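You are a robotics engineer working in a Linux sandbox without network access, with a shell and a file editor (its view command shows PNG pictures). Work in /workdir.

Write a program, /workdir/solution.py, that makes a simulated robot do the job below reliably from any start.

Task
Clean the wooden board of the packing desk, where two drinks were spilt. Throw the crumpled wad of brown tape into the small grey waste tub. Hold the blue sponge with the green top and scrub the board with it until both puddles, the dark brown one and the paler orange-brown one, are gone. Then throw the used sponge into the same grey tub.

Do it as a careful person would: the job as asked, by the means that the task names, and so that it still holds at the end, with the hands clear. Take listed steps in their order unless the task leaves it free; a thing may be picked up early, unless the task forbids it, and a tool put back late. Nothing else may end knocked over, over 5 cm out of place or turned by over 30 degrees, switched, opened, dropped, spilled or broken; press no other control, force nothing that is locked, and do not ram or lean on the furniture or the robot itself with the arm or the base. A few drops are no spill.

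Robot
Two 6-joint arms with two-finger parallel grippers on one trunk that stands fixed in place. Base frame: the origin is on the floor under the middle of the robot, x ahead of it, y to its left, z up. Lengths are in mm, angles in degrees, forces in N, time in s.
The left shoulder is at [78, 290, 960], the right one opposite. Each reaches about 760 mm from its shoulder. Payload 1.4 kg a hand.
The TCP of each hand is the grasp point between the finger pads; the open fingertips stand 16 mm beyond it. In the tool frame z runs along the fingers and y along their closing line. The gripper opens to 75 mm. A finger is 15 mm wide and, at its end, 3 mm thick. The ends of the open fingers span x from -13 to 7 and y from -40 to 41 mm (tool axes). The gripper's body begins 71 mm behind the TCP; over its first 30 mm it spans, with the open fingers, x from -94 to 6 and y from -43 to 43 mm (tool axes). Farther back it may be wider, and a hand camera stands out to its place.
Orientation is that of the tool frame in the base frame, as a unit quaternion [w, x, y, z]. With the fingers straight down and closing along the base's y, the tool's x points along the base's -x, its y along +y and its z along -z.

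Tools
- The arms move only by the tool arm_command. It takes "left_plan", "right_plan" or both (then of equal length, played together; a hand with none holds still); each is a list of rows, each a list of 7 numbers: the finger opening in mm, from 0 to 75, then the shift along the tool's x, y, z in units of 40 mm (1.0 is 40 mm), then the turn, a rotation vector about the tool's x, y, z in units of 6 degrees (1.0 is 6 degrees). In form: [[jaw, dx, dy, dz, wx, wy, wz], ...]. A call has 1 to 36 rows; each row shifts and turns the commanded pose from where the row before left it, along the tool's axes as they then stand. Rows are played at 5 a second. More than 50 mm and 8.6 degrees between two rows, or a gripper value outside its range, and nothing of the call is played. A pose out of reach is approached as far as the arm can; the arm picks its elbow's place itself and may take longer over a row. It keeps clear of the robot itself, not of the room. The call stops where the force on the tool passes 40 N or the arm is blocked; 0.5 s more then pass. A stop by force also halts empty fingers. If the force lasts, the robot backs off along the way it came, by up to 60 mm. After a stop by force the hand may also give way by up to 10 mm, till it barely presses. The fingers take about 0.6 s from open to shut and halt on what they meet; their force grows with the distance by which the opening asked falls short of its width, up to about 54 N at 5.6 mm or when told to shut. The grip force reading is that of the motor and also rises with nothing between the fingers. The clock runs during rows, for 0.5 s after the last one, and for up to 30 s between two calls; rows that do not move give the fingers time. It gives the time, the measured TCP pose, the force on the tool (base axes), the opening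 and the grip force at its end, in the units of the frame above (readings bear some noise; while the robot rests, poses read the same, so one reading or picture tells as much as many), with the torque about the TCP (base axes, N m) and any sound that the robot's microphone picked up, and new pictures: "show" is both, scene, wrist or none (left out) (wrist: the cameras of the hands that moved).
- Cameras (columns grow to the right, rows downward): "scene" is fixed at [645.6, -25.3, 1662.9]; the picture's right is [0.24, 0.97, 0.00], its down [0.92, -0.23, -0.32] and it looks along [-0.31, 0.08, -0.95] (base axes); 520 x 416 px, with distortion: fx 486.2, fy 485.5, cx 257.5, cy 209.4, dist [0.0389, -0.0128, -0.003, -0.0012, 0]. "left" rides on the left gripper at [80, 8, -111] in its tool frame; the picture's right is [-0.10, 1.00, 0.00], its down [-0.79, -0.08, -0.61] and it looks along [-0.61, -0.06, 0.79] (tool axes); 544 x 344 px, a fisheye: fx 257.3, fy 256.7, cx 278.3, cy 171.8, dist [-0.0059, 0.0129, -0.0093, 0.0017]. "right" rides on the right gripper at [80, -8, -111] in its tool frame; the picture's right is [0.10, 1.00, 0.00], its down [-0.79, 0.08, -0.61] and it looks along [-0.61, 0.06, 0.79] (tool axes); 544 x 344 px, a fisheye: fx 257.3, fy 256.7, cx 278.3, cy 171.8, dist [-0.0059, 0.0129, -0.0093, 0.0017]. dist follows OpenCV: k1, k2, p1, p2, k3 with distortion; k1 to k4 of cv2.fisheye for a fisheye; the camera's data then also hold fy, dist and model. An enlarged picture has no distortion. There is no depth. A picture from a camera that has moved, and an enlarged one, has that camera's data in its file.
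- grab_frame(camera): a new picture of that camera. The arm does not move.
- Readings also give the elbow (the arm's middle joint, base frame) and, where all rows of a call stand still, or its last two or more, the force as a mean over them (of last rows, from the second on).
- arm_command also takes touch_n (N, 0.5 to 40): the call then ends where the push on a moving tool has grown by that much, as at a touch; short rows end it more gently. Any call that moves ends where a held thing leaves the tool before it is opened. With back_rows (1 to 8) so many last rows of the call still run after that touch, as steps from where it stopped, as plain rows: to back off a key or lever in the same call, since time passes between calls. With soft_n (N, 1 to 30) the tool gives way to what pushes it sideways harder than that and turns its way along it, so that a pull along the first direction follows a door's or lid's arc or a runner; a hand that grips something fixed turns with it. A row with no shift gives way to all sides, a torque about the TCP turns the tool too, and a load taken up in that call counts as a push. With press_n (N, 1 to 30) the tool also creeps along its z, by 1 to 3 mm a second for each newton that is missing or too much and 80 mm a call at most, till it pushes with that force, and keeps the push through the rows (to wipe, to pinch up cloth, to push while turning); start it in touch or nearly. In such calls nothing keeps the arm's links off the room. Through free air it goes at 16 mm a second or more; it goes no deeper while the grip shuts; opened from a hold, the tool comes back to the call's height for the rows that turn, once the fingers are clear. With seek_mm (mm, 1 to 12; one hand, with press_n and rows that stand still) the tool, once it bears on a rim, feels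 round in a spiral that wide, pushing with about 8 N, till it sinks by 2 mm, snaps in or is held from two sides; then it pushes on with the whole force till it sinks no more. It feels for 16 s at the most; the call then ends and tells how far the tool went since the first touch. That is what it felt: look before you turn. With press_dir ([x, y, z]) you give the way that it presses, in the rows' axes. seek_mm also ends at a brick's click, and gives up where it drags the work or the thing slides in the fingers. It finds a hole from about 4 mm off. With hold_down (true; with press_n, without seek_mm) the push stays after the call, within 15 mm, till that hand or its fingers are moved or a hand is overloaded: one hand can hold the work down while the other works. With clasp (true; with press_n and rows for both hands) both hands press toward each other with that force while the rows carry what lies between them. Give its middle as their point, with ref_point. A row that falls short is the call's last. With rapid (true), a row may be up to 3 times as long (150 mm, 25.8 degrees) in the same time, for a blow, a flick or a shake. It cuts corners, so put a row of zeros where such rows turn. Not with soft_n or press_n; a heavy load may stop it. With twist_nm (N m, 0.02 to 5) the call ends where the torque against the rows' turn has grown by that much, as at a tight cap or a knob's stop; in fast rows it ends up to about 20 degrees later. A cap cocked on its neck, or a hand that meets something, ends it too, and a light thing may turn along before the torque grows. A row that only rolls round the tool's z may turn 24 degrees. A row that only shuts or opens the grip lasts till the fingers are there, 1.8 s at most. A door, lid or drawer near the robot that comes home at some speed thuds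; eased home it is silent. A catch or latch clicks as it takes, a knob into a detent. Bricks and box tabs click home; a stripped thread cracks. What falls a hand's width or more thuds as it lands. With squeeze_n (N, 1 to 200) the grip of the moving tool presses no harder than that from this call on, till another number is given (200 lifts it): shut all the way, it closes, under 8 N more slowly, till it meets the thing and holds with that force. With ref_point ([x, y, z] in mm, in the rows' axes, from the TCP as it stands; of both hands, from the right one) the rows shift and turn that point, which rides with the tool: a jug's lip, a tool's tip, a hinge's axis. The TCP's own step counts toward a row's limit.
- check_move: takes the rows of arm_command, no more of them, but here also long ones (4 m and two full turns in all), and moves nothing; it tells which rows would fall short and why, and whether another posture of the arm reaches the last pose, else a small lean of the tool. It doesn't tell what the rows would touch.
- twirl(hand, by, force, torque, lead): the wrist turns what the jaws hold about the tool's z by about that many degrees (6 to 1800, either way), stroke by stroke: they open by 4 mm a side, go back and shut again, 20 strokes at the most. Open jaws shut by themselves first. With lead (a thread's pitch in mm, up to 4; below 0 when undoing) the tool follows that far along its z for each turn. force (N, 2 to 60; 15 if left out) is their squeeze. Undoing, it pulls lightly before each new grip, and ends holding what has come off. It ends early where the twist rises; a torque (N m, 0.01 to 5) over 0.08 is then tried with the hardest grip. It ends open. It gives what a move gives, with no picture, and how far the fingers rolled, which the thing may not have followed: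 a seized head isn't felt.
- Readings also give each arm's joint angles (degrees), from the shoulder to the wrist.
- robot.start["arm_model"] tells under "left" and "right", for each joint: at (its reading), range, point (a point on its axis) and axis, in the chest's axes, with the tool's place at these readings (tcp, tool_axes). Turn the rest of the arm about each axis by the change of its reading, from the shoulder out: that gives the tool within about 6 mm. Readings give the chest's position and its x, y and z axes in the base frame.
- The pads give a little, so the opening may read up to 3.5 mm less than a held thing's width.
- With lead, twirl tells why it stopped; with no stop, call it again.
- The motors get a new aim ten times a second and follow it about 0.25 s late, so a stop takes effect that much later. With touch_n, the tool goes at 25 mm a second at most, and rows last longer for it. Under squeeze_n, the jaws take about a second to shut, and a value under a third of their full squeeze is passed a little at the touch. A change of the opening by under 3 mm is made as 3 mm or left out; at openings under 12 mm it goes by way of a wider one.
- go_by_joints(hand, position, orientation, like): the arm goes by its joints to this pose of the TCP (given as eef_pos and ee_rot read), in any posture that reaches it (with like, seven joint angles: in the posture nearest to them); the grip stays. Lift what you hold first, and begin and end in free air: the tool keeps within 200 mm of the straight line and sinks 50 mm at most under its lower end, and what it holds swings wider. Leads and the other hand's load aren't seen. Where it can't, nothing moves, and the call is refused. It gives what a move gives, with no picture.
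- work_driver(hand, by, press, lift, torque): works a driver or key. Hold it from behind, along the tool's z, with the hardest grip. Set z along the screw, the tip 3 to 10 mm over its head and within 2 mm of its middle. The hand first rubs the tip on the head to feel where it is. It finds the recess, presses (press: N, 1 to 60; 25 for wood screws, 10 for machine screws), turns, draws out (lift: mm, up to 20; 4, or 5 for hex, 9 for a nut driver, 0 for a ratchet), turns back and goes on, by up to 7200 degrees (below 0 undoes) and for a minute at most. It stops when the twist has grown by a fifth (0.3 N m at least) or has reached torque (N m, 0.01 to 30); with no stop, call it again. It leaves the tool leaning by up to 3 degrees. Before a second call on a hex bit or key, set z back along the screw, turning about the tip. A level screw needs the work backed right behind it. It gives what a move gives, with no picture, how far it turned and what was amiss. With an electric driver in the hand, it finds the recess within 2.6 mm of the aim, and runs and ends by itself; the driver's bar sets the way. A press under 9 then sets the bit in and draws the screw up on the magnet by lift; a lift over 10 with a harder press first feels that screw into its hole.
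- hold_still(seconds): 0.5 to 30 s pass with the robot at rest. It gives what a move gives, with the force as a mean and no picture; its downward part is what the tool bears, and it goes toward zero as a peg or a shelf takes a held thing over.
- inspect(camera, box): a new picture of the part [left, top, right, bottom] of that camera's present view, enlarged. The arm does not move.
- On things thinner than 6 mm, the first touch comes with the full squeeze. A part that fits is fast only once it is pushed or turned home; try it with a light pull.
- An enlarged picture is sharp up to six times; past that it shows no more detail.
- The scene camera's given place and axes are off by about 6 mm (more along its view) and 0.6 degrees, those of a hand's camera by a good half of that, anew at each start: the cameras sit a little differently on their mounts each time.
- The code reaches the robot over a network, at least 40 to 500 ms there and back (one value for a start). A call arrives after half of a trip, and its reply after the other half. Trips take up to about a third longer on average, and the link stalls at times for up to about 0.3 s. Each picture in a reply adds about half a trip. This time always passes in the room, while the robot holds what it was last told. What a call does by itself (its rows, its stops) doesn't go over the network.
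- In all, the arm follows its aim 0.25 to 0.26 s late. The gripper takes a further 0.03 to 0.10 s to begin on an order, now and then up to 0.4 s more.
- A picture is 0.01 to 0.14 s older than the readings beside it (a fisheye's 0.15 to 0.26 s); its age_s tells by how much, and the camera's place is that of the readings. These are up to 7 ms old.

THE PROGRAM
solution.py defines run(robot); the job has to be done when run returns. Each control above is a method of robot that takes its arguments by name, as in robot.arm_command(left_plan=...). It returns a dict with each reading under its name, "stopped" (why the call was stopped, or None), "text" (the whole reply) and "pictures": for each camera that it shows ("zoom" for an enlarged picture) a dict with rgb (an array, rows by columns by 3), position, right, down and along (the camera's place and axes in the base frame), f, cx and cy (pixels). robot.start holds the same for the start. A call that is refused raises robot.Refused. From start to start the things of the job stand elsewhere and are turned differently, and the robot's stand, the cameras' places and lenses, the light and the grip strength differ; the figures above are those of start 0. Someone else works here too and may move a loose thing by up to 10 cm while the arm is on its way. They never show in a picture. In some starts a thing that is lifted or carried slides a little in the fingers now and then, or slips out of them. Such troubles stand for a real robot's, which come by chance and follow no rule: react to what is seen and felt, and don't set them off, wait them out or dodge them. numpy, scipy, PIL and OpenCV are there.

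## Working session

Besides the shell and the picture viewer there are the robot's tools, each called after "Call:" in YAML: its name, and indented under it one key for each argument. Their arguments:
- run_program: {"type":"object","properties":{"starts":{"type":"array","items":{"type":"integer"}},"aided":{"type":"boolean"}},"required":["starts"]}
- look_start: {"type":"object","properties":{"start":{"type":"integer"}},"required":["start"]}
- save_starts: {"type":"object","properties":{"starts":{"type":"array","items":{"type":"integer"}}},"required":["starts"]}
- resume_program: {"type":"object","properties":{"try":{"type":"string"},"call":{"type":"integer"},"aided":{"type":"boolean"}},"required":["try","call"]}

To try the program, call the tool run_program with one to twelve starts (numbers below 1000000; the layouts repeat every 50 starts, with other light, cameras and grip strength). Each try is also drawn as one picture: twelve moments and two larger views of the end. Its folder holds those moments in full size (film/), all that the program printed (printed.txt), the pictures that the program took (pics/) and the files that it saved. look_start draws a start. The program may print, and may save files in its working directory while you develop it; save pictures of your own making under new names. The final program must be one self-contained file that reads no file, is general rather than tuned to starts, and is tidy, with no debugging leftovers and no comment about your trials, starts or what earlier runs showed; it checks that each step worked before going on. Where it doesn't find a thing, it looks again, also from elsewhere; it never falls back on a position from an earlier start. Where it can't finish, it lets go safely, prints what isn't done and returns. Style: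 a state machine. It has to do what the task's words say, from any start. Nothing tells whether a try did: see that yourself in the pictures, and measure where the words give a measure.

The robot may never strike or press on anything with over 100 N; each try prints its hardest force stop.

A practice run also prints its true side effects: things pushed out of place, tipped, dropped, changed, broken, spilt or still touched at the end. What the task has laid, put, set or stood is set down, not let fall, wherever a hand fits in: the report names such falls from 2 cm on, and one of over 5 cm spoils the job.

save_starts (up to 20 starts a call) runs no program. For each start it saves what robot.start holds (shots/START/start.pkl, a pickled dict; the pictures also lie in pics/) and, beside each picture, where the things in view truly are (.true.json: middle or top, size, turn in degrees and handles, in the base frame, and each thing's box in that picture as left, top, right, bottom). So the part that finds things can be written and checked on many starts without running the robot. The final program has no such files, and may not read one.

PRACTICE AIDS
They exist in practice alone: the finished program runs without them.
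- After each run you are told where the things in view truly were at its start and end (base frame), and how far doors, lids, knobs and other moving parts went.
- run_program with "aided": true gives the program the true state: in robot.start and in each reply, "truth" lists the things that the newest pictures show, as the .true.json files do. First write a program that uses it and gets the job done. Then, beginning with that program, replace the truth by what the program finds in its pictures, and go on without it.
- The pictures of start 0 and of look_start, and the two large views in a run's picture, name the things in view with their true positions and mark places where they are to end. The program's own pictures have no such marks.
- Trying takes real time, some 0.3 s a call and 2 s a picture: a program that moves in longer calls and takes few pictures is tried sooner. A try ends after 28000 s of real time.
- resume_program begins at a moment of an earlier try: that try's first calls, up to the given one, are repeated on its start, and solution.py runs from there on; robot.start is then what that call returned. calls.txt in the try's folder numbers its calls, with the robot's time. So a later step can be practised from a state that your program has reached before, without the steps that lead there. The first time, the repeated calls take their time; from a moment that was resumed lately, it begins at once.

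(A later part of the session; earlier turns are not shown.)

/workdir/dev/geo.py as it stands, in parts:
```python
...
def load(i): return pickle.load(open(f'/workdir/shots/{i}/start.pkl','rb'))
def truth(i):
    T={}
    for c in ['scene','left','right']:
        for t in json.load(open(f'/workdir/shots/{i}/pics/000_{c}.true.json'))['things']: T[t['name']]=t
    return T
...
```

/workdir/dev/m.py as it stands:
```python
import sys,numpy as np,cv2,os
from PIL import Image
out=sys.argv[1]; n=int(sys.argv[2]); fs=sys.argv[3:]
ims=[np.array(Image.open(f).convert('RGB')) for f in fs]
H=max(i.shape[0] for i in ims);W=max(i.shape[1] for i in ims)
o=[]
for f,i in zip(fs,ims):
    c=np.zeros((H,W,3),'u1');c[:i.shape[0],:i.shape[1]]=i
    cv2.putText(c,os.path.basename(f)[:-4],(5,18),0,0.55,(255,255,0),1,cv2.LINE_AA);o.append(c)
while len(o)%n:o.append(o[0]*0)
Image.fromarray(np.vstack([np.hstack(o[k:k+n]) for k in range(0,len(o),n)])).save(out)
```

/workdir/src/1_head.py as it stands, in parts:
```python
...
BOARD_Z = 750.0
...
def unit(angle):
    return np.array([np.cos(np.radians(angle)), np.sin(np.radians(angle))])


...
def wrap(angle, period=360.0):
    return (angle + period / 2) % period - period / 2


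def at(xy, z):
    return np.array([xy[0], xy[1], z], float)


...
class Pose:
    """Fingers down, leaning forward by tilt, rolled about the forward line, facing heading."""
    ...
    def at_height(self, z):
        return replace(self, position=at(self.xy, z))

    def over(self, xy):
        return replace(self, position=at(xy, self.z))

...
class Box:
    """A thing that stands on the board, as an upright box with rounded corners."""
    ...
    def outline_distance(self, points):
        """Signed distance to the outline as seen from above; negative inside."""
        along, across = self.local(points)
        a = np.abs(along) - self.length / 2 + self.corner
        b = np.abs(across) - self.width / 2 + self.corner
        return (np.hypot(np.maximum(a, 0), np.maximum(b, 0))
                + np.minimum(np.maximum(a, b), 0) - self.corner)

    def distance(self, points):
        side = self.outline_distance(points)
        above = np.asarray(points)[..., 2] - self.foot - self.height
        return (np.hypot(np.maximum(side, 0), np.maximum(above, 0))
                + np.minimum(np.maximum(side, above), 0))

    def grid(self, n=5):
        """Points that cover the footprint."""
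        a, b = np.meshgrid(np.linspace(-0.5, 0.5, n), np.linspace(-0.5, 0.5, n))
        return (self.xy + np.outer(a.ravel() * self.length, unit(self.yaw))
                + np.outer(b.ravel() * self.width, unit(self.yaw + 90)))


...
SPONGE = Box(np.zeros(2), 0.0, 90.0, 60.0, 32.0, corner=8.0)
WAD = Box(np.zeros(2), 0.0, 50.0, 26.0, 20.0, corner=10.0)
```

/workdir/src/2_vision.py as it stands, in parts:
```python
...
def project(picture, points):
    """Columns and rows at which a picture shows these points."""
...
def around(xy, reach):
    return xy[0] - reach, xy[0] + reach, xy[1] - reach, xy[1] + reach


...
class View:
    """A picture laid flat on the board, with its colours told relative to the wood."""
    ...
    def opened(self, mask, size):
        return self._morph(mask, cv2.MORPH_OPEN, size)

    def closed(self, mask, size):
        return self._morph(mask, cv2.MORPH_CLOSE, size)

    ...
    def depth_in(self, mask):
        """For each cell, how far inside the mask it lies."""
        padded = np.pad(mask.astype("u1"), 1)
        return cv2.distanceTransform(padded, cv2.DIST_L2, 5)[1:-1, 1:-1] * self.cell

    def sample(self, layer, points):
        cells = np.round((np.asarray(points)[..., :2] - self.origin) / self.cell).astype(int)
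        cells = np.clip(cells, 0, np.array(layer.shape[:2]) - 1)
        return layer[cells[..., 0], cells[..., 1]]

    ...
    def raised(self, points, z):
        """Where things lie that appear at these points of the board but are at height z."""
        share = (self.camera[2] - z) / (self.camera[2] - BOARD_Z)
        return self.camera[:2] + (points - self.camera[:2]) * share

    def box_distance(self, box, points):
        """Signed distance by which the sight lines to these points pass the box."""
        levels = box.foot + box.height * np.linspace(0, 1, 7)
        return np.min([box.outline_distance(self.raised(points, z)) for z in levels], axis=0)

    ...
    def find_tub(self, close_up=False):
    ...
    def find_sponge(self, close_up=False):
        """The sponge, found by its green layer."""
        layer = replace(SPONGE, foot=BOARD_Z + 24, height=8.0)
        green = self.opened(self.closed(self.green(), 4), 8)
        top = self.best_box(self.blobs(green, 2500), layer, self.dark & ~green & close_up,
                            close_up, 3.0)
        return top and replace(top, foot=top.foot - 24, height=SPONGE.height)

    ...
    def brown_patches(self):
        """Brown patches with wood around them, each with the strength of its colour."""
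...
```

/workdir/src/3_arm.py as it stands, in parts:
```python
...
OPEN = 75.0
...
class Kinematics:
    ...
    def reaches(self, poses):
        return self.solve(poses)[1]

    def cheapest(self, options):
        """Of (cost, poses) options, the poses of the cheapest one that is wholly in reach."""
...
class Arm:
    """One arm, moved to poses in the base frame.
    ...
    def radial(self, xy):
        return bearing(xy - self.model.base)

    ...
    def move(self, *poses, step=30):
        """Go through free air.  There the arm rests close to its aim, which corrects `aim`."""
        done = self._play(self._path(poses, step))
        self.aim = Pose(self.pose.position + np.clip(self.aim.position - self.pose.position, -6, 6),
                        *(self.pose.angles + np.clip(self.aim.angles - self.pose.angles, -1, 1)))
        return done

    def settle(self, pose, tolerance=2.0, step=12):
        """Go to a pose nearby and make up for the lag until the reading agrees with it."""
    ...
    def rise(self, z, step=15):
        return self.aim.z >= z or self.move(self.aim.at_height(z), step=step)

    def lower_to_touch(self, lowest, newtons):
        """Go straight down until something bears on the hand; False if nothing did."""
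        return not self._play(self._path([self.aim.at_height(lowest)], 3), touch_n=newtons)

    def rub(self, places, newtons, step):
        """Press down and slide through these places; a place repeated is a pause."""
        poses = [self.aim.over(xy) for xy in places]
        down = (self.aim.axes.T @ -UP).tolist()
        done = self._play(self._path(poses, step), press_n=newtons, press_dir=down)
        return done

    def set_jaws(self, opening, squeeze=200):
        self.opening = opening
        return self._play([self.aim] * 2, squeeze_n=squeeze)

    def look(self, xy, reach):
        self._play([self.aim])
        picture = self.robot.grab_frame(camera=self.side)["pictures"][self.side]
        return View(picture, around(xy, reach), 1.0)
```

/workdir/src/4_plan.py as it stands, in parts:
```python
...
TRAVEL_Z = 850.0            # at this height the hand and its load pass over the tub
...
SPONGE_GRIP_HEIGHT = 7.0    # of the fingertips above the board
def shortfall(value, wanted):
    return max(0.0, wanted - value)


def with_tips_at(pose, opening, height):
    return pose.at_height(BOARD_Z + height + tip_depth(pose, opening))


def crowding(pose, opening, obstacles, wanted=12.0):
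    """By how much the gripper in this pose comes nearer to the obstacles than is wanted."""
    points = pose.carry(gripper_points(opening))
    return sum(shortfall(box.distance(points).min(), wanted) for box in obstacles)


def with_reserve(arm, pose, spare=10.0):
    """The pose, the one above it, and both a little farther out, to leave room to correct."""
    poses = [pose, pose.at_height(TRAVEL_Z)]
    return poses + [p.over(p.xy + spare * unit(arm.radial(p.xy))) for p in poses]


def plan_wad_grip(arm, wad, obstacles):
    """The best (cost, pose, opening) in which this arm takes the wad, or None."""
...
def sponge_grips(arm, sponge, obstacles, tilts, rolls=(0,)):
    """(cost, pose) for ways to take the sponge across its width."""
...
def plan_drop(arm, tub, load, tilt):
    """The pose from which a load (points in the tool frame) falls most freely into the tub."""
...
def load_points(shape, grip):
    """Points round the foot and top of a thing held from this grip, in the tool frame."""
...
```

```bash
cd /workdir/src; cat > 5_job.py <<'E'


# ----------------------------------------------------------------------------- the job

PARKED = {"left": Pose(np.array([300.0, 390.0, 1030.0]), 20, 18),
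          "right": Pose(np.array([270.0, -440.0, 1000.0]), -30, 12)}
# The left hand passes here so that it stays high until it is clear of the cartons.
LEFT_GATE = Pose(np.array([300.0, 160.0, 1020.0]), -25, 18)
WAD_SQUEEZE = 15
SPONGE_SQUEEZE = 15
SCRUB_PRESS = 5


def wad_among(view, patches):
    """The brown patch of the wad's size, as a box, or None."""
    for blob, strength in patches:
        if strength > 0.33 and 350 < blob.area < 1700 and blob.width < 42:
            return replace(WAD, xy=view.raised(blob.xy, BOARD_Z + WAD.height / 2), yaw=blob.yaw)
    return None


class Job:
    def __init__(self, robot):
        self.robot = robot
        self.left, self.right = Arm(robot, "left"), Arm(robot, "right")
        self.arm = None
        self.wad_binned = False
        self.puddles = None

    def scene(self):
        return View(self.robot.grab_frame(camera="scene")["pictures"]["scene"])

    def scene_close(self, xy, reach):
        x0, x1, y0, y1 = around(xy, reach)
        corners = [(x, y, BOARD_Z) for x in (x0, x1) for y in (y0, y1)]
        picture = self.robot.start["pictures"]["scene"]
        u, v = project(picture, corners)
        rows, columns = picture["rgb"].shape[:2]
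        box = [max(0, int(u.min())), max(0, int(v.min())),
               min(columns, int(u.max()) + 1), min(rows, int(v.max()) + 1)]
        return View(self.robot.inspect(camera="scene", box=box)["pictures"]["zoom"], around(xy, reach), 1.0)

    def park(self, arm):
        home = PARKED[arm.side]
        if np.linalg.norm(arm.pose.position - home.position) > 25:
            arm.rise(TRAVEL_Z)
            arm.move(*([LEFT_GATE, home] if arm is self.left else [home]), step=45)

    def travel(self, arm, pose, step=35):
        arm.rise(TRAVEL_Z)
        gate = [LEFT_GATE] if arm is self.left and arm.pose.z > 1000 else []
        return arm.move(*gate, pose, step=step)

    def survey(self):
        self.park(self.left)
        self.park(self.right)
        view = self.view = self.scene()
        self.tub, self.sponge = view.find_tub(), view.find_sponge()
        patches = [p for p in view.brown_patches() if self.right.distance(p[0].xy) < 730]
        self.wad = wad_among(view, patches)
        if self.puddles is None:
            self.puddles = [blob.points for blob, _ in patches if blob.area > 1700]
            self.puddles.sort(key=lambda points: self.right.distance(points.mean(axis=0)))
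            for points in self.puddles:
                self.scene_close(points.mean(axis=0), 90)
        if self.wad:
            return "take_wad"
        if self.sponge and self.tub.outline_distance(self.sponge.xy) < 0:
            return None
        return "take_sponge"

    def take_wad(self):
        plans = [(plan_wad_grip(arm, self.wad, [self.tub, self.sponge]), arm) for arm in (self.right, self.left)]
        (_, grip, opening), arm = min(((plan, arm) for plan, arm in plans if plan),
                                      key=lambda option: option[0][0] + 8 * (option[1] is self.left))
        self.arm = arm
        arm.opening = opening
        self.travel(arm, grip.at_height(TRAVEL_Z))
        for height in (32, None):
            view = arm.look(grip.xy, 130)
            blobs = view.blobs(view.opened(view.brown > 0.25, 5), 300)
            places = [view.raised(blob.xy, BOARD_Z + 10) for blob in blobs]
            xy = min(places, key=lambda xy: np.linalg.norm(xy - grip.xy))
            self.note("wad seen", xy, "scene", self.wad.xy)
            grip = grip.over(xy)
            arm.offset = xy - self.wad.xy
            if height:
                arm.settle(grip.at_height(TRAVEL_Z - 15))
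                arm.settle(grip.at_height(grip.z + height))
        arm.settle(grip.at_height(grip.z + 16))
        touched = arm.lower_to_touch(grip.z - 25, 5)
        self.note("touch", touched, arm.pose.z - grip.z)
        arm.move(arm.aim.at_height(arm.aim.z + 3))
        arm.look(grip.xy, 100)
        arm.set_jaws(0, WAD_SQUEEZE)
        self.note("gripped")
        self.load = load_points(replace(WAD, xy=arm.pose.xy, yaw=grip.heading), grip.over(arm.pose.xy))
        self.grip, self.grip_opening = grip, opening
        arm.rise(TRAVEL_Z)
        arm.look(grip.xy, 100)
        self.note("lifted")
        return "bin_wad"

    def bin_wad(self):
        arm = self.arm
        tub = replace(self.tub, xy=self.tub.xy + arm.offset)
        drop = plan_drop(arm, tub, self.load, self.grip.tilt)
        self.travel(arm, drop.at_height(max(drop.z, TRAVEL_Z)), step=20)
        arm.settle(drop, 4)
        seen = arm.look(tub.xy, 220).find_tub(True)
        self.note("over tub", tub.xy, seen)
        arm.set_jaws(arm.width + 25)
        return "survey"

    def scrub_path(self, points, heading):
        axes = np.array([unit(heading), unit(heading + 90)])
        local = points @ axes.T
        low, high = local.min(axis=0), local.max(axis=0)
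        middle = (low + high) / 2 @ axes
        half = np.maximum((high - low) / 2 - [14, 2], [12, 14])
        return middle, half[:, None] * axes

    def scrub_tilt(self):
        arm = self.right
        for tilt in range(30, 51, 4):
            poses = []
            for points in self.puddles:
                heading = arm.radial(points.mean(axis=0))
                middle, (along, across) = self.scrub_path(points, heading)
                poses += [Pose(at(middle + arm.offset + along + side * across, BOARD_Z + 25), heading, tilt)
                          for side in (-1, 1)]
            if arm.model.reaches(poses).all():
                break
        return tilt

    def grip_sponge(self, arm, grip):
        arm.opening = OPEN
        shift = grip.xy - self.sponge.xy
        self.travel(arm, grip.at_height(TRAVEL_Z))
        for height in (40, None):
            view = arm.look(grip.xy, 140)
            seen = view.find_sponge(True)
            self.note("sponge seen", seen, view.misfit, "scene", self.sponge.xy, self.sponge.yaw)
            arm.offset = seen.xy - self.sponge.xy
            grip = replace(grip.over(seen.xy + shift), heading=grip.heading + wrap(seen.yaw - grip.heading, 180))
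            if height:
                arm.settle(grip.at_height(grip.z + height))
        arm.settle(grip.at_height(grip.z + 30))
        arm.settle(grip)
        arm.look(grip.xy, 100)
        arm.set_jaws(0, SPONGE_SQUEEZE)
        self.note("gripped")
        self.grip = arm.pose
        self.load = load_points(replace(SPONGE, xy=seen.xy, yaw=seen.yaw), arm.pose)
        arm.rise(grip.z + 35)
        arm.look(grip.xy, 100)
        self.note("lifted")

    def take_sponge(self):
        arm = self.right
        self.tilt = self.scrub_tilt()
        options = sponge_grips(arm, self.sponge, [self.tub], [self.tilt])
        best = arm.model.cheapest([(cost, with_reserve(arm, pose)) for cost, pose in options if cost < 40])
        if not best:
            return "pass_sponge"
        self.grip_sponge(arm, best[0])
        return "scrub"

    def pass_sponge(self):
        arm, view = self.left, self.view
        free = view.wood | (view.box_distance(self.sponge, view.xy) < 12)
        free &= np.abs(view.brown) < 0.1
        free |= (view.box_distance(self.sponge, view.xy) < 12)
        room = view.depth_in(view.closed(free, 4))
        places = view.xy[::8, ::8][room[::8, ::8] > 55]
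        options = []
        for xy in places:
            if self.right.distance(xy) > 620 or arm.distance(xy) > 520:
                continue
            for turn in (0, -15, -30):
                spot = replace(SPONGE, xy=xy, yaw=self.right.radial(xy) + turn)
                clear = view.sample(room, spot.grid()).min()
                pose = with_tips_at(Pose(at(xy, 0), spot.yaw, self.tilt), OPEN, SPONGE_GRIP_HEIGHT)
                cost = 3 * shortfall(clear, 35) + np.linalg.norm(xy - self.sponge.xy) / 20 + abs(turn) / 5
                options.append((cost, with_reserve(self.right, pose, 30)))
        stage = self.right.model.cheapest(options)[0]
        options = []
        for cost, pose in sponge_grips(arm, self.sponge, [self.tub], (12, 18, 25, 32, 40), (0, -6, 6, -12, 12)):
            for heading in (stage.heading, stage.heading - 180):
                ahead = (pose.xy - self.sponge.xy) @ unit(pose.heading)
                put = replace(pose.over(stage.xy + ahead * unit(heading)), heading=heading)
                options.append((cost + abs(heading - pose.heading) / 20 + abs(heading - arm.radial(stage.xy)) / 8
                                + 3 * crowding(put, OPEN, [self.tub]),
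                                with_reserve(arm, pose) + [put.at_height(put.z + 40), put]))
        poses = arm.model.cheapest(options)
        put = poses[-1]
        self.note("stage", put)
        self.grip_sponge(arm, poses[0])
        put = put.over(put.xy + arm.offset).at_height(self.grip.z)
        arm.move(put.at_height(arm.aim.z), step=15)
        arm.move(put.at_height(put.z + 10), step=8)
        touched = arm.lower_to_touch(put.z - 20, 3)
        self.note("put", touched, arm.pose.z - put.z)
        arm.set_jaws(OPEN)
        self.note("released")
        return "survey"

    def scrub(self):
        arm = self.right
        for points in self.puddles:
            heading = arm.radial(points.mean(axis=0))
            middle, (along, across) = self.scrub_path(points, heading)
            middle = middle + arm.offset
            pose = Pose(at(middle, self.grip.z), heading, self.grip.tilt)
            for round_ in range(3):
                arm.move(pose.at_height(pose.z + 35), step=20)
                arm.move(pose.at_height(pose.z + 12), step=8)
                touched = arm.lower_to_touch(pose.z - 20, 3)
                self.note("down", touched, arm.pose.z - pose.z, "want", middle - arm.offset)
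                arm.rub([middle] * 8, SCRUB_PRESS, 10)
                self.note("pressed")
                loop = [middle + np.cos(a) * along + np.sin(a) * across for a in np.linspace(0, 2 * np.pi, 12, endpoint=False)]
                arm.rub(loop * 2 + [middle], SCRUB_PRESS, 20)
                self.note("rubbed")
                arm.aim = arm.aim.at_height(arm.pose.z - 10)
                arm.rise(pose.z + 45)
                arm.look(middle, 100)
                other = max(self.puddles, key=lambda p: np.linalg.norm(p.mean(axis=0) - middle)).mean(axis=0)
                arm.move(Pose(at(other, pose.z + 45), arm.radial(other), pose.tilt), step=20)
                self.scene_close(points.mean(axis=0), 90)
        return "bin_sponge"

    def bin_sponge(self):
        arm = self.right
        tub = replace(self.tub, xy=self.tub.xy + arm.offset)
        drop = plan_drop(arm, tub, self.load, self.grip.tilt)
        self.note("drop", drop)
        self.travel(arm, drop.at_height(max(drop.z, TRAVEL_Z) + 5), step=20)
        arm.settle(drop, 4)
        arm.look(tub.xy, 200)
        self.note("over tub")
        arm.set_jaws(OPEN)
        self.park(arm)
        self.scene_close(self.tub.xy, 100)
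        self.note("end")
        return None

    def note(self, *args):
        pass

    def run(self):
        state = "survey"
        for _ in range(12):
            self.note("STATE", state)
            state = getattr(self, state)()
            if state is None:
                break


def run(robot):
    Job(robot).run()
E
cat > 9_debug.py <<'E'


# ---- development wrapper
np.set_printoptions(precision=1, suppress=True, linewidth=250)
class Spy:
    def __init__(s, r):
        s.r = r; s.start = r.start; s.Refused = r.Refused; s.truth = {}; s.t = 0; s.n = 0; s.side = 'right'; s.see(r.start); s.out = open('log.txt', 'w')
    def see(s, rep):
        for t in rep.get('truth') or []: s.truth[t['name']] = t
        s.t = rep.get('time_s', s.t)
    def __getattr__(s, name):
        f = getattr(s.r, name)
        def g(**kw):
            rep = f(**kw); s.see(rep); s.n += 1
            if name == 'arm_command':
                s.side = 'left' if 'left_plan' in kw else 'right'
                if rep['stopped'] and 'as much as was asked' not in rep['stopped']: print('  !!', s.n, rep['stopped'][:200], file=s.out)
                for l in rep['text'].split('\n'):
                    if 'reach' in l or 'sound' in l or 'heard' in l or 'thud' in l or 'microphone' in l: print('  !!', s.n, l[:200], file=s.out)
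            return rep
        return g
def _fmt(a):
    if isinstance(a, Box): return f'Box({a.xy} yaw {wrap(a.yaw,180):.0f} foot {a.foot:.1f})'
    if isinstance(a, Pose): return f'Pose({a.position} {a.angles})'
    if isinstance(a, float): return f'{a:.2f}'
    return str(a)
def _note(self, *args):
    s = self.robot; arm = getattr(self, s.side); o = ''
    if s.truth and args[0] != 'STATE':
        for n in ('tape wad', 'sponge', 'desk waste tub'):
            t = s.truth.get(n)
            if t and (np.linalg.norm(np.array(t['centre'][:2]) - arm.pose.xy) < 60 or args[0] == 'end'): o += f" T:{n.split()[-1]}{np.array(t['centre'])}"
    print(f'#{s.n} t{s.t:.0f}', *map(_fmt, args), '' if args[0] == 'STATE' else f'|{s.side[0]} {arm.pose.position} {arm.pose.angles} w{arm.width} F{arm.force}' + o, file=s.out, flush=True)
Job.note = _note
def run(robot):
    Job(Spy(robot)).run()
E
cat > ../dev/build.sh <<'E'
cd /workdir/src; cat 1_head.py 2_vision.py 3_arm.py 4_plan.py 5_job.py > ../solution.py
[ "$1" = final ] || cat 9_debug.py >> ../solution.py
python3 -m py_compile ../solution.py
E
sh ../dev/build.sh
```

```text
(no output)
```

Call:
run_program:
  starts: [4]
  aided: true

```text
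start 4: the program crashed; ended at 21 s after 16 calls; force stops 0; side effects: none; picture: runs/006_start4/film.png
truly, at the start (base frame, mm): tape wad middle [581.0, -93.0, 760.0], turned -143.0 degrees; desk waste tub middle [658.0, 36.0, 780.0], turned 45.0 degrees; sponge middle [535.0, 200.0, 766.0]; near dust flap of the y-series carton middle [383.0, 419.0, 867.0], turned to 142.0 degrees (shut 0.0, open 150.0); y-series carton tuck flap middle [507.0, 452.0, 957.0], turned to 18.0 degrees (shut 4.0, open 90.0); y-series carton lid middle [508.0, 451.0, 904.0], turned to 100.0 degrees (shut 0.0, open 175.0)
truly, at the end (base frame, mm): tape wad middle [581.0, -93.0, 760.0], turned -143.0 degrees; desk waste tub middle [658.0, 36.0, 780.0], turned 45.0 degrees; sponge middle [535.0, 200.0, 766.0]; near dust flap of the y-series carton middle [383.0, 419.0, 867.0], turned to 142.0 degrees (shut 0.0, open 150.0); y-series carton tuck flap middle [507.0, 452.0, 957.0], turned to 18.0 degrees (shut 4.0, open 90.0); y-series carton lid middle [508.0, 451.0, 904.0], turned to 100.0 degrees (shut 0.0, open 175.0); tuck-top y-series carton middle [466.0, 495.0, 801.0], turned -47.0 degrees; ink pad middle [318.0, 559.0, 756.0], turned -45.0 degrees; lot h pouch middle [806.0, 144.0, 756.0]; bare phone screen middle [726.0, 210.0, 754.0], turned -48.0 degrees; far dust flap of the y-series carton middle [548.0, 573.0, 867.0], turned to 142.0 degrees (shut 0.0, open 150.0); rubber stamp middle [382.0, 622.0, 789.0], turned -45.0 degrees; silicone work mat middle [739.0, 216.0, 751.0], turned -44.0 degrees; lot k pouch middle [563.0, 385.0, 772.0]; lot k pouch middle [562.0, 384.0, 763.0]; lot k pouch middle [561.0, 382.0, 754.0]
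truly, parts that move: near dust flap of the y-series carton turns from 0 (shut) to 150 (open) degrees: 142 at the start, 142 to 142 on the way, 142 at the end; y-series carton tuck flap turns from 4 (shut) to 90 (open) degrees: 18 at the start, 18 to 18 on the way, 18 at the end; y-series carton lid turns from 0 (shut) to 175 (open) degrees: 100 at the start, 100 to 100 on the way, 100 at the end; far dust flap of the y-series carton turns from 0 (shut) to 150 (open) degrees: 142 at the start, 142 to 142 on the way, 142 at the end
Traceback (most recent call last):
  File "solution.py", line 936, in run
    Job(Spy(robot)).run()
    ~~~~~~~~~~~~~~~~~~~^^
  File "solution.py", line 894, in run
    state = getattr(self, state)()
  File "solution.py", line 722, in take_wad
    xy = min(places, key=lambda xy: np.linalg.norm(xy - grip.xy))
ValueError: min() iterable argument is empty
```

```bash
cd /workdir/runs/006_start4; wc -l solution.py; cat log.txt; ls pics | grep png | tr '\n' ' '; cd pics;  python3 /workdir/dev/m.py /workdir/view/a.png 3 $(ls *.png | tail -n +4)
```

```text
936 solution.py
#0 t0 STATE survey 
#5 t6 STATE take_wad 
#8 t13 wad seen [575.5 -99.8] scene [581.6 -95. ] |r [587.  -95.5 860.6] [34.6 26.4 -0.5] w56.0 F[3.3 1.  1.5] T:wad[581. -93. 760.]
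000_left.png 000_right.png 000_scene.png 004_scene.png 005_zoom.png 006_zoom.png 010_right.png 019_right.png 
```

View /workdir/view/a.png

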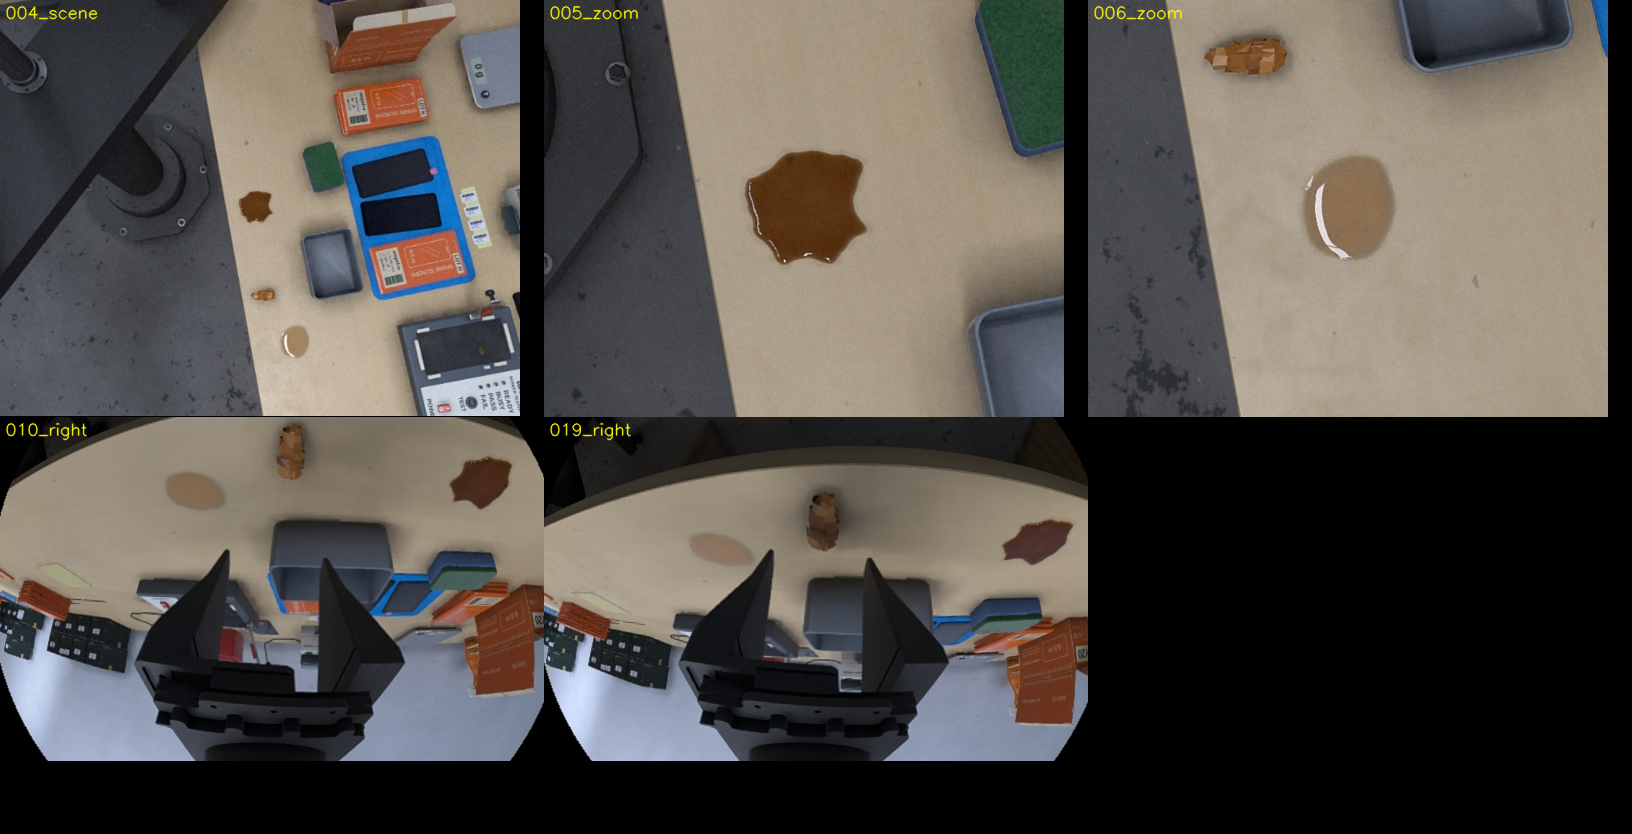

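```bash
cd /workdir/dev; cat > u.py <<'E'
import sys,time,json,glob,os
from PIL import Image
exec(''.join(open('/workdir/src/'+f).read() for f in ['1_head.py','2_vision.py','3_arm.py','4_plan.py','5_job.py']))
np.set_printoptions(precision=2,suppress=True,linewidth=200)
def pic(f):
    f=f[:-4] if f.endswith('.png') else f
    p=json.load(open(f+'.json'));p={k:(np.array(v) if isinstance(v,list) else v) for k,v in p.items()}
    p['rgb']=np.array(Image.open(f+'.png').convert('RGB'));return p
def tcp_of(p,side):
    s=1 if side=='left' else -1
    C=np.array([[-0.1*s,1,0],[-0.79,-0.08*s,-0.61],[-0.61,-0.06*s,0.79]]).T
    R=np.array([p['right'],p['down'],p['along']]).T@np.linalg.inv(C)
    return p['position']-R@[80,8*s,-111]
def show(ims,n,out='/workdir/view/a.png'):
    H=max(i.shape[0] for i in ims);W=max(i.shape[1] for i in ims);o=[]
    for i in ims:
        if i.ndim==2: i=np.dstack([i]*3)
        c=np.zeros((H+2,W+2,3),'u1');c[:i.shape[0],:i.shape[1]]=i.clip(0,255);o.append(c)
    while len(o)%n:o.append(o[0]*0)
    Image.fromarray(np.vstack([np.hstack(o[k:k+n]) for k in range(0,len(o),n)])).save(out)
def outline(im,m,c):
    cv2.drawContours(im,cv2.findContours(m.astype('u1'),cv2.RETR_LIST,cv2.CHAIN_APPROX_NONE)[0],-1,c,1)
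def u8(v): return v.rgb.clip(0,255).astype('u1').copy()
E
python3 - <<'E'
exec(open('u.py').read())
for f in ('010','019'):
    p=pic(f'../runs/006_start4/pics/{f}_right');v=View(p,around([578,-97],130),1.0)
    print(tcp_of(p,'right'))
    c=v.camera[:2]+(np.array([576,-99])-v.camera[:2])*(v.camera[2]-750)/(v.camera[2]-760)
    P=c+np.outer(np.arange(-35,36,5),unit(125))
    for n in ('red','yellow','light'): print(n,v.sample(getattr(v,n),P))
E
```

```text
[585.94 -96.15 859.65]
red [-0.01 -0.   -0.   -0.    0.01  0.15  0.33  0.31  0.27  0.05  0.01  0.01  0.01  0.01  0.01]
yellow [-0.   -0.   -0.   -0.   -0.    0.13  0.44  0.36  0.39  0.03 -0.    0.    0.    0.01  0.  ]
light [ 0.07  0.05  0.03 -0.01 -0.16 -0.48 -0.68 -0.6  -0.55 -0.48 -0.36 -0.23 -0.16 -0.14 -0.13]
[ 573.89 -100.58  796.06]
red [0.   0.01 0.01 0.01 0.01 0.2  0.25 0.28 0.23 0.01 0.   0.01 0.01 0.01 0.01]
yellow [-0.01 -0.   -0.01 -0.02 -0.01  0.05  0.12  0.29  0.26 -0.    0.   -0.   -0.   -0.01  0.  ]
light [-0.04 -0.09 -0.15 -0.21 -0.31 -1.09 -1.23 -1.32 -1.07 -0.54 -0.43 -0.38 -0.33 -0.29 -0.25]
```

```bash
cd /workdir/src; sed -i 's/blobs = view.blobs(view.opened(view.brown > 0.25, 5), 300)/blobs = view.blobs(view.opened(view.seen \& (view.red > 0.12), 5), 300)/; s/self.travel(arm, grip.at_height(TRAVEL_Z))/self.travel(arm, grip.at_height(TRAVEL_Z - 10))/; /arm.settle(grip.at_height(TRAVEL_Z - 15))/s/15/25/' 5_job.py; sh ../dev/build.sh
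```

```text
(no output)
```

Call:
run_program:
  starts: [4]
  aided: true

```text
start 4: the program ran to its end; ended at 275 s after 148 calls; force stops 0; side effects: none; picture: runs/007_start4/film.png
truly, at the start (base frame, mm): tape wad middle [581.0, -93.0, 760.0], turned -143.0 degrees; desk waste tub middle [658.0, 36.0, 780.0], turned 45.0 degrees; sponge middle [535.0, 200.0, 766.0]; near dust flap of the y-series carton middle [383.0, 419.0, 867.0], turned to 142.0 degrees (shut 0.0, open 150.0); y-series carton tuck flap middle [507.0, 452.0, 957.0], turned to 18.0 degrees (shut 4.0, open 90.0); y-series carton lid middle [508.0, 451.0, 904.0], turned to 100.0 degrees (shut 0.0, open 175.0)
truly, at the end (base frame, mm): tape wad middle [612.0, 34.0, 764.0], turned 151.0 degrees; desk waste tub middle [658.0, 36.0, 780.0], turned 45.0 degrees; sponge middle [412.0, 218.0, 766.0]; near dust flap of the y-series carton middle [383.0, 419.0, 867.0], turned to 142.0 degrees (shut 0.0, open 150.0); y-series carton tuck flap middle [507.0, 452.0, 957.0], turned to 18.0 degrees (shut 4.0, open 90.0); y-series carton lid middle [508.0, 451.0, 904.0], turned to 100.0 degrees (shut 0.0, open 175.0); tuck-top y-series carton middle [466.0, 495.0, 801.0], turned -47.0 degrees; ink pad middle [318.0, 559.0, 756.0], turned -45.0 degrees; far dust flap of the y-series carton middle [548.0, 573.0, 867.0], turned to 142.0 degrees (shut 0.0, open 150.0); lot k pouch middle [563.0, 385.0, 772.0]; lot k pouch middle [562.0, 384.0, 763.0]; lot k pouch middle [561.0, 382.0, 754.0]
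truly, parts that move: near dust flap of the y-series carton turns from 0 (shut) to 150 (open) degrees: 142 at the start, 142 to 142 on the way, 142 at the end; y-series carton tuck flap turns from 4 (shut) to 90 (open) degrees: 18 at the start, 18 to 18 on the way, 18 at the end; y-series carton lid turns from 0 (shut) to 175 (open) degrees: 100 at the start, 100 to 100 on the way, 100 at the end; far dust flap of the y-series carton turns from 0 (shut) to 150 (open) degrees: 142 at the start, 142 to 142 on the way, 142 at the end; contact bar turns from 0 (shut) to 110 (open) degrees: 110 at the start, 110 to 110 on the way, 110 at the end; tester switch turns from -12 (shut) to 12 (open) degrees: -12 at the start, -12 to -12 on the way, -12 at the end; test key slides from 0 (shut) to 2 (open) mm: -0 at the start, -0 to -0 on the way, -0 at the end
```

```bash
cd /workdir/runs/007_start4; head -42 log.txt; ls pics | grep png | tr '\n' ' '; cd pics;  python3 /workdir/dev/m.py /workdir/view/a.png 3 $(ls *t.png | tail -n +5 | head -12)
```

```text
#0 t0 STATE survey 
#5 t6 STATE take_wad 
#8 t13 wad seen [ 575.9 -100.2] scene [581.6 -95. ] |r [585.9 -94.5 848.2] [35.  26.  -0.5] w56.0 F[1.1 0.3 0.6] T:wad[581. -93. 760.]
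#14 t19 wad seen [ 573.7 -103.7] scene [581.6 -95. ] |r [575.3 -99.5 798.7] [35.3 25.7 -0.4] w56.0 F[-0.7 -0.2  2.2] T:wad[581. -93. 760.]
#16 t23 touch True -5.26 |r [ 573.5 -101.6  762.2] [35.4 25.8 -0.6] w56.0 F[-0.2  0.5  0.8] T:wad[581. -93. 760.]
#20 t29 gripped |r [ 572.6 -102.3  762.1] [35.5 25.5 -0.4] w22.4 F[-1.9  0.1  0.1] T:wad[581. -93. 760.]
#23 t32 lifted |r [ 571.2 -101.7  835.8] [35.6 24.3 -0.2] w22.4 F[ 0.1  0.8 -1.7] T:wad[579. -93. 832.]
#23 t32 STATE bin_wad 
#30 t39 over tub [649.3  25.3] Box([578.7 -58.2] yaw -72 foot 851.4) |r [646.2  24.4 840.9] [14.3 49.3  0. ] w22.4 F[-0.5 -0.6  0.1] T:wad[654.  29. 847.] T:tub[658.  36. 780.]
#31 t41 STATE survey 
#34 t46 STATE take_sponge 
#34 t46 STATE pass_sponge 
#34 t46 stage Pose([440.  184.  774.5] [51.9 25.   0. ]) |r [ 269.9 -440.9  995.7] [-30.2  12.4   0.4] w47.5 F[-0.9  1.1 -0.6]
#37 t52 sponge seen Box([530.8 207.5] yaw -40 foot 753.0) 0.41 scene [534.5 197.7] 320.75 |l [529.7 198.4 842. ] [-39.   24.6   0.3] w75.0 F[-4.   0.  -0.1] T:sponge[535. 200. 766.]
#42 t57 sponge seen Box([530.9 206.6] yaw -40 foot 750.2) 0.59 scene [534.5 197.7] 320.75 |l [527.8 208.3 809.8] [-40.2  24.4   0.2] w75.0 F[-2.3 -1.2 -0.7] T:sponge[535. 200. 766.]
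#50 t69 gripped |l [528.9 203.1 771.5] [-41.   26.5  -1. ] w25.3 F[-4.7 -1.8  2.6] T:sponge[531. 199. 782.]
#53 t71 lifted |l [523.4 209.6 798.7] [-40.5  24.2  -0.8] w23.8 F[-0.8 -0.5 -2.6] T:sponge[526. 207. 807.]
#56 t78 put True 14.60 |l [436.4 195.9 786.1] [51.9 24.9 -0.3] w23.8 F[ 1.9 -1.3  0.3] T:sponge[440. 202. 792.]
#57 t80 released |l [435.8 195.9 786.8] [51.9 25.   0.1] w74.7 F[ 1.5 -0.5  0.4] T:sponge[431. 203. 784.]
#57 t80 STATE survey 
#60 t87 STATE take_sponge 
#63 t93 sponge seen Box([410.4 201.4] yaw 53 foot 741.4) 0.52 scene [410.1 215.7] 232.06 |r [416.1 214.2 843.8] [51.1 43.1 -0.2] w74.5 F[-4.1 -8.   0.5] T:sponge[412. 218. 766.]
#68 t98 sponge seen Box([282.5  74.4] yaw -17 foot 803.7) 0.02 scene [410.1 215.7] 232.06 |r [407.5 198.3 805. ] [52.1 40.9 -0.5] w74.5 F[ 0.  -0.6 -1.9] T:sponge[412. 218. 766.]
  !! 69 right hand out of reach, approached as far as the arm can: row 11 (row 11: the arm would meet the robot's body; short by 4.0 mm and 1.0 degrees)
  !! 70 right hand out of reach, approached as far as the arm can: row 1 (row 1: the arm would meet the robot's body; short by 11.0 mm and 0.0 degrees)
  !! 71 right hand out of reach, approached as far as the arm can: row 1 (row 1: the arm would meet the robot's body; short by 11.0 mm and 0.0 degrees)
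  !! 72 right hand out of reach, approached as far as the arm can: row 1 (row 1: the arm would meet the robot's body; short by 12.0 mm and 0.0 degrees)
  !! 73 right hand out of reach, approached as far as the arm can: row 1 (row 1: the arm would meet the robot's body; short by 11.0 mm and 0.0 degrees)
  !! 74 right hand out of reach, approached as far as the arm can: row 1 (row 1: the arm would meet the robot's body; short by 12.0 mm and 0.0 degrees)
#77 t113 gripped |r [324.6 107.7 813. ] [ 2.4 42.7 -0.6] w0.0 F[ 1.2  0.2 -1.7]
#80 t116 lifted |r [323.6 107.9 927.8] [ 2.8 42.4 -1.4] w0.0 F[ 0.  -0.8 -1.6]
#80 t116 STATE scrub 
#83 t124 down True -3.40 want [461.8  49. ] |r [340.8 -87.9 809.6] [42.  43.1 -0.2] w0.0 F[ 0.6  1.  -1.2]
#84 t126 pressed |r [336.2 -90.3 790.7] [42.1 43.7 -0.2] w0.0 F[-0.4 -0.5  3.4]
#85 t132 rubbed |r [336.3 -91.  709.6] [42.5 43.6 -0.2] w0.0 F[ 2.4 -0.4  1. ]
#93 t150 down True -13.30 want [461.8  49. ] |r [334.5 -93.  799.7] [41.4 43.2  0.1] w0.0 F[-0.5  0.3 -1. ]
#94 t153 pressed |r [336.7 -91.1 779.8] [41.3 43.8  0.1] w0.0 F[-1.3 -0.3  2.8]
#95 t159 rubbed |r [337.  -91.4 698.9] [41.5 43.7  0. ] w0.0 F[ 0.  -0.4  3.1]
#103 t175 down True 18.30 want [461.8  49. ] |r [334.1 -93.2 831.3] [40.8 42.5 -0.3] w0.0 F[ 0.4  0.1 -1.5]
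#104 t177 pressed |r [335.8 -90.7 812.6] [40.9 43.2 -0.4] w0.0 F[ 0.1 -1.5  2.3]
#105 t183 rubbed |r [335.  -92.  728.3] [41.1 42.5 -0.3] w0.0 F[ 1.2 -0.3 -0.7]
#113 t197 down True 20.90 want [ 684.7 -135.8] |r [ 556.4 -274.5  833.9] [14.4 42.4  0.1] w0.0 F[-0.3  1.3 -1.3]
000_left.png 000_right.png 000_scene.png 004_scene.png 005_zoom.png 006_zoom.png 010_right.png 017_right.png 023_right.png 028_right.png 036_right.png 041_scene.png 045_left.png 051_left.png 059_left.png 064_left.png 074_scene.png 078_right.png 084_right.png 093_right.png 098_right.png 109_right.png 111_zoom.png 121_right.png 124_zoom.png 134_right.png 136_zoom.png 146_right.png 148_zoom.png 158_right.png 160_zoom.png 169_right.png 172_zoom.png 177_right.png 180_zoom.png 
```

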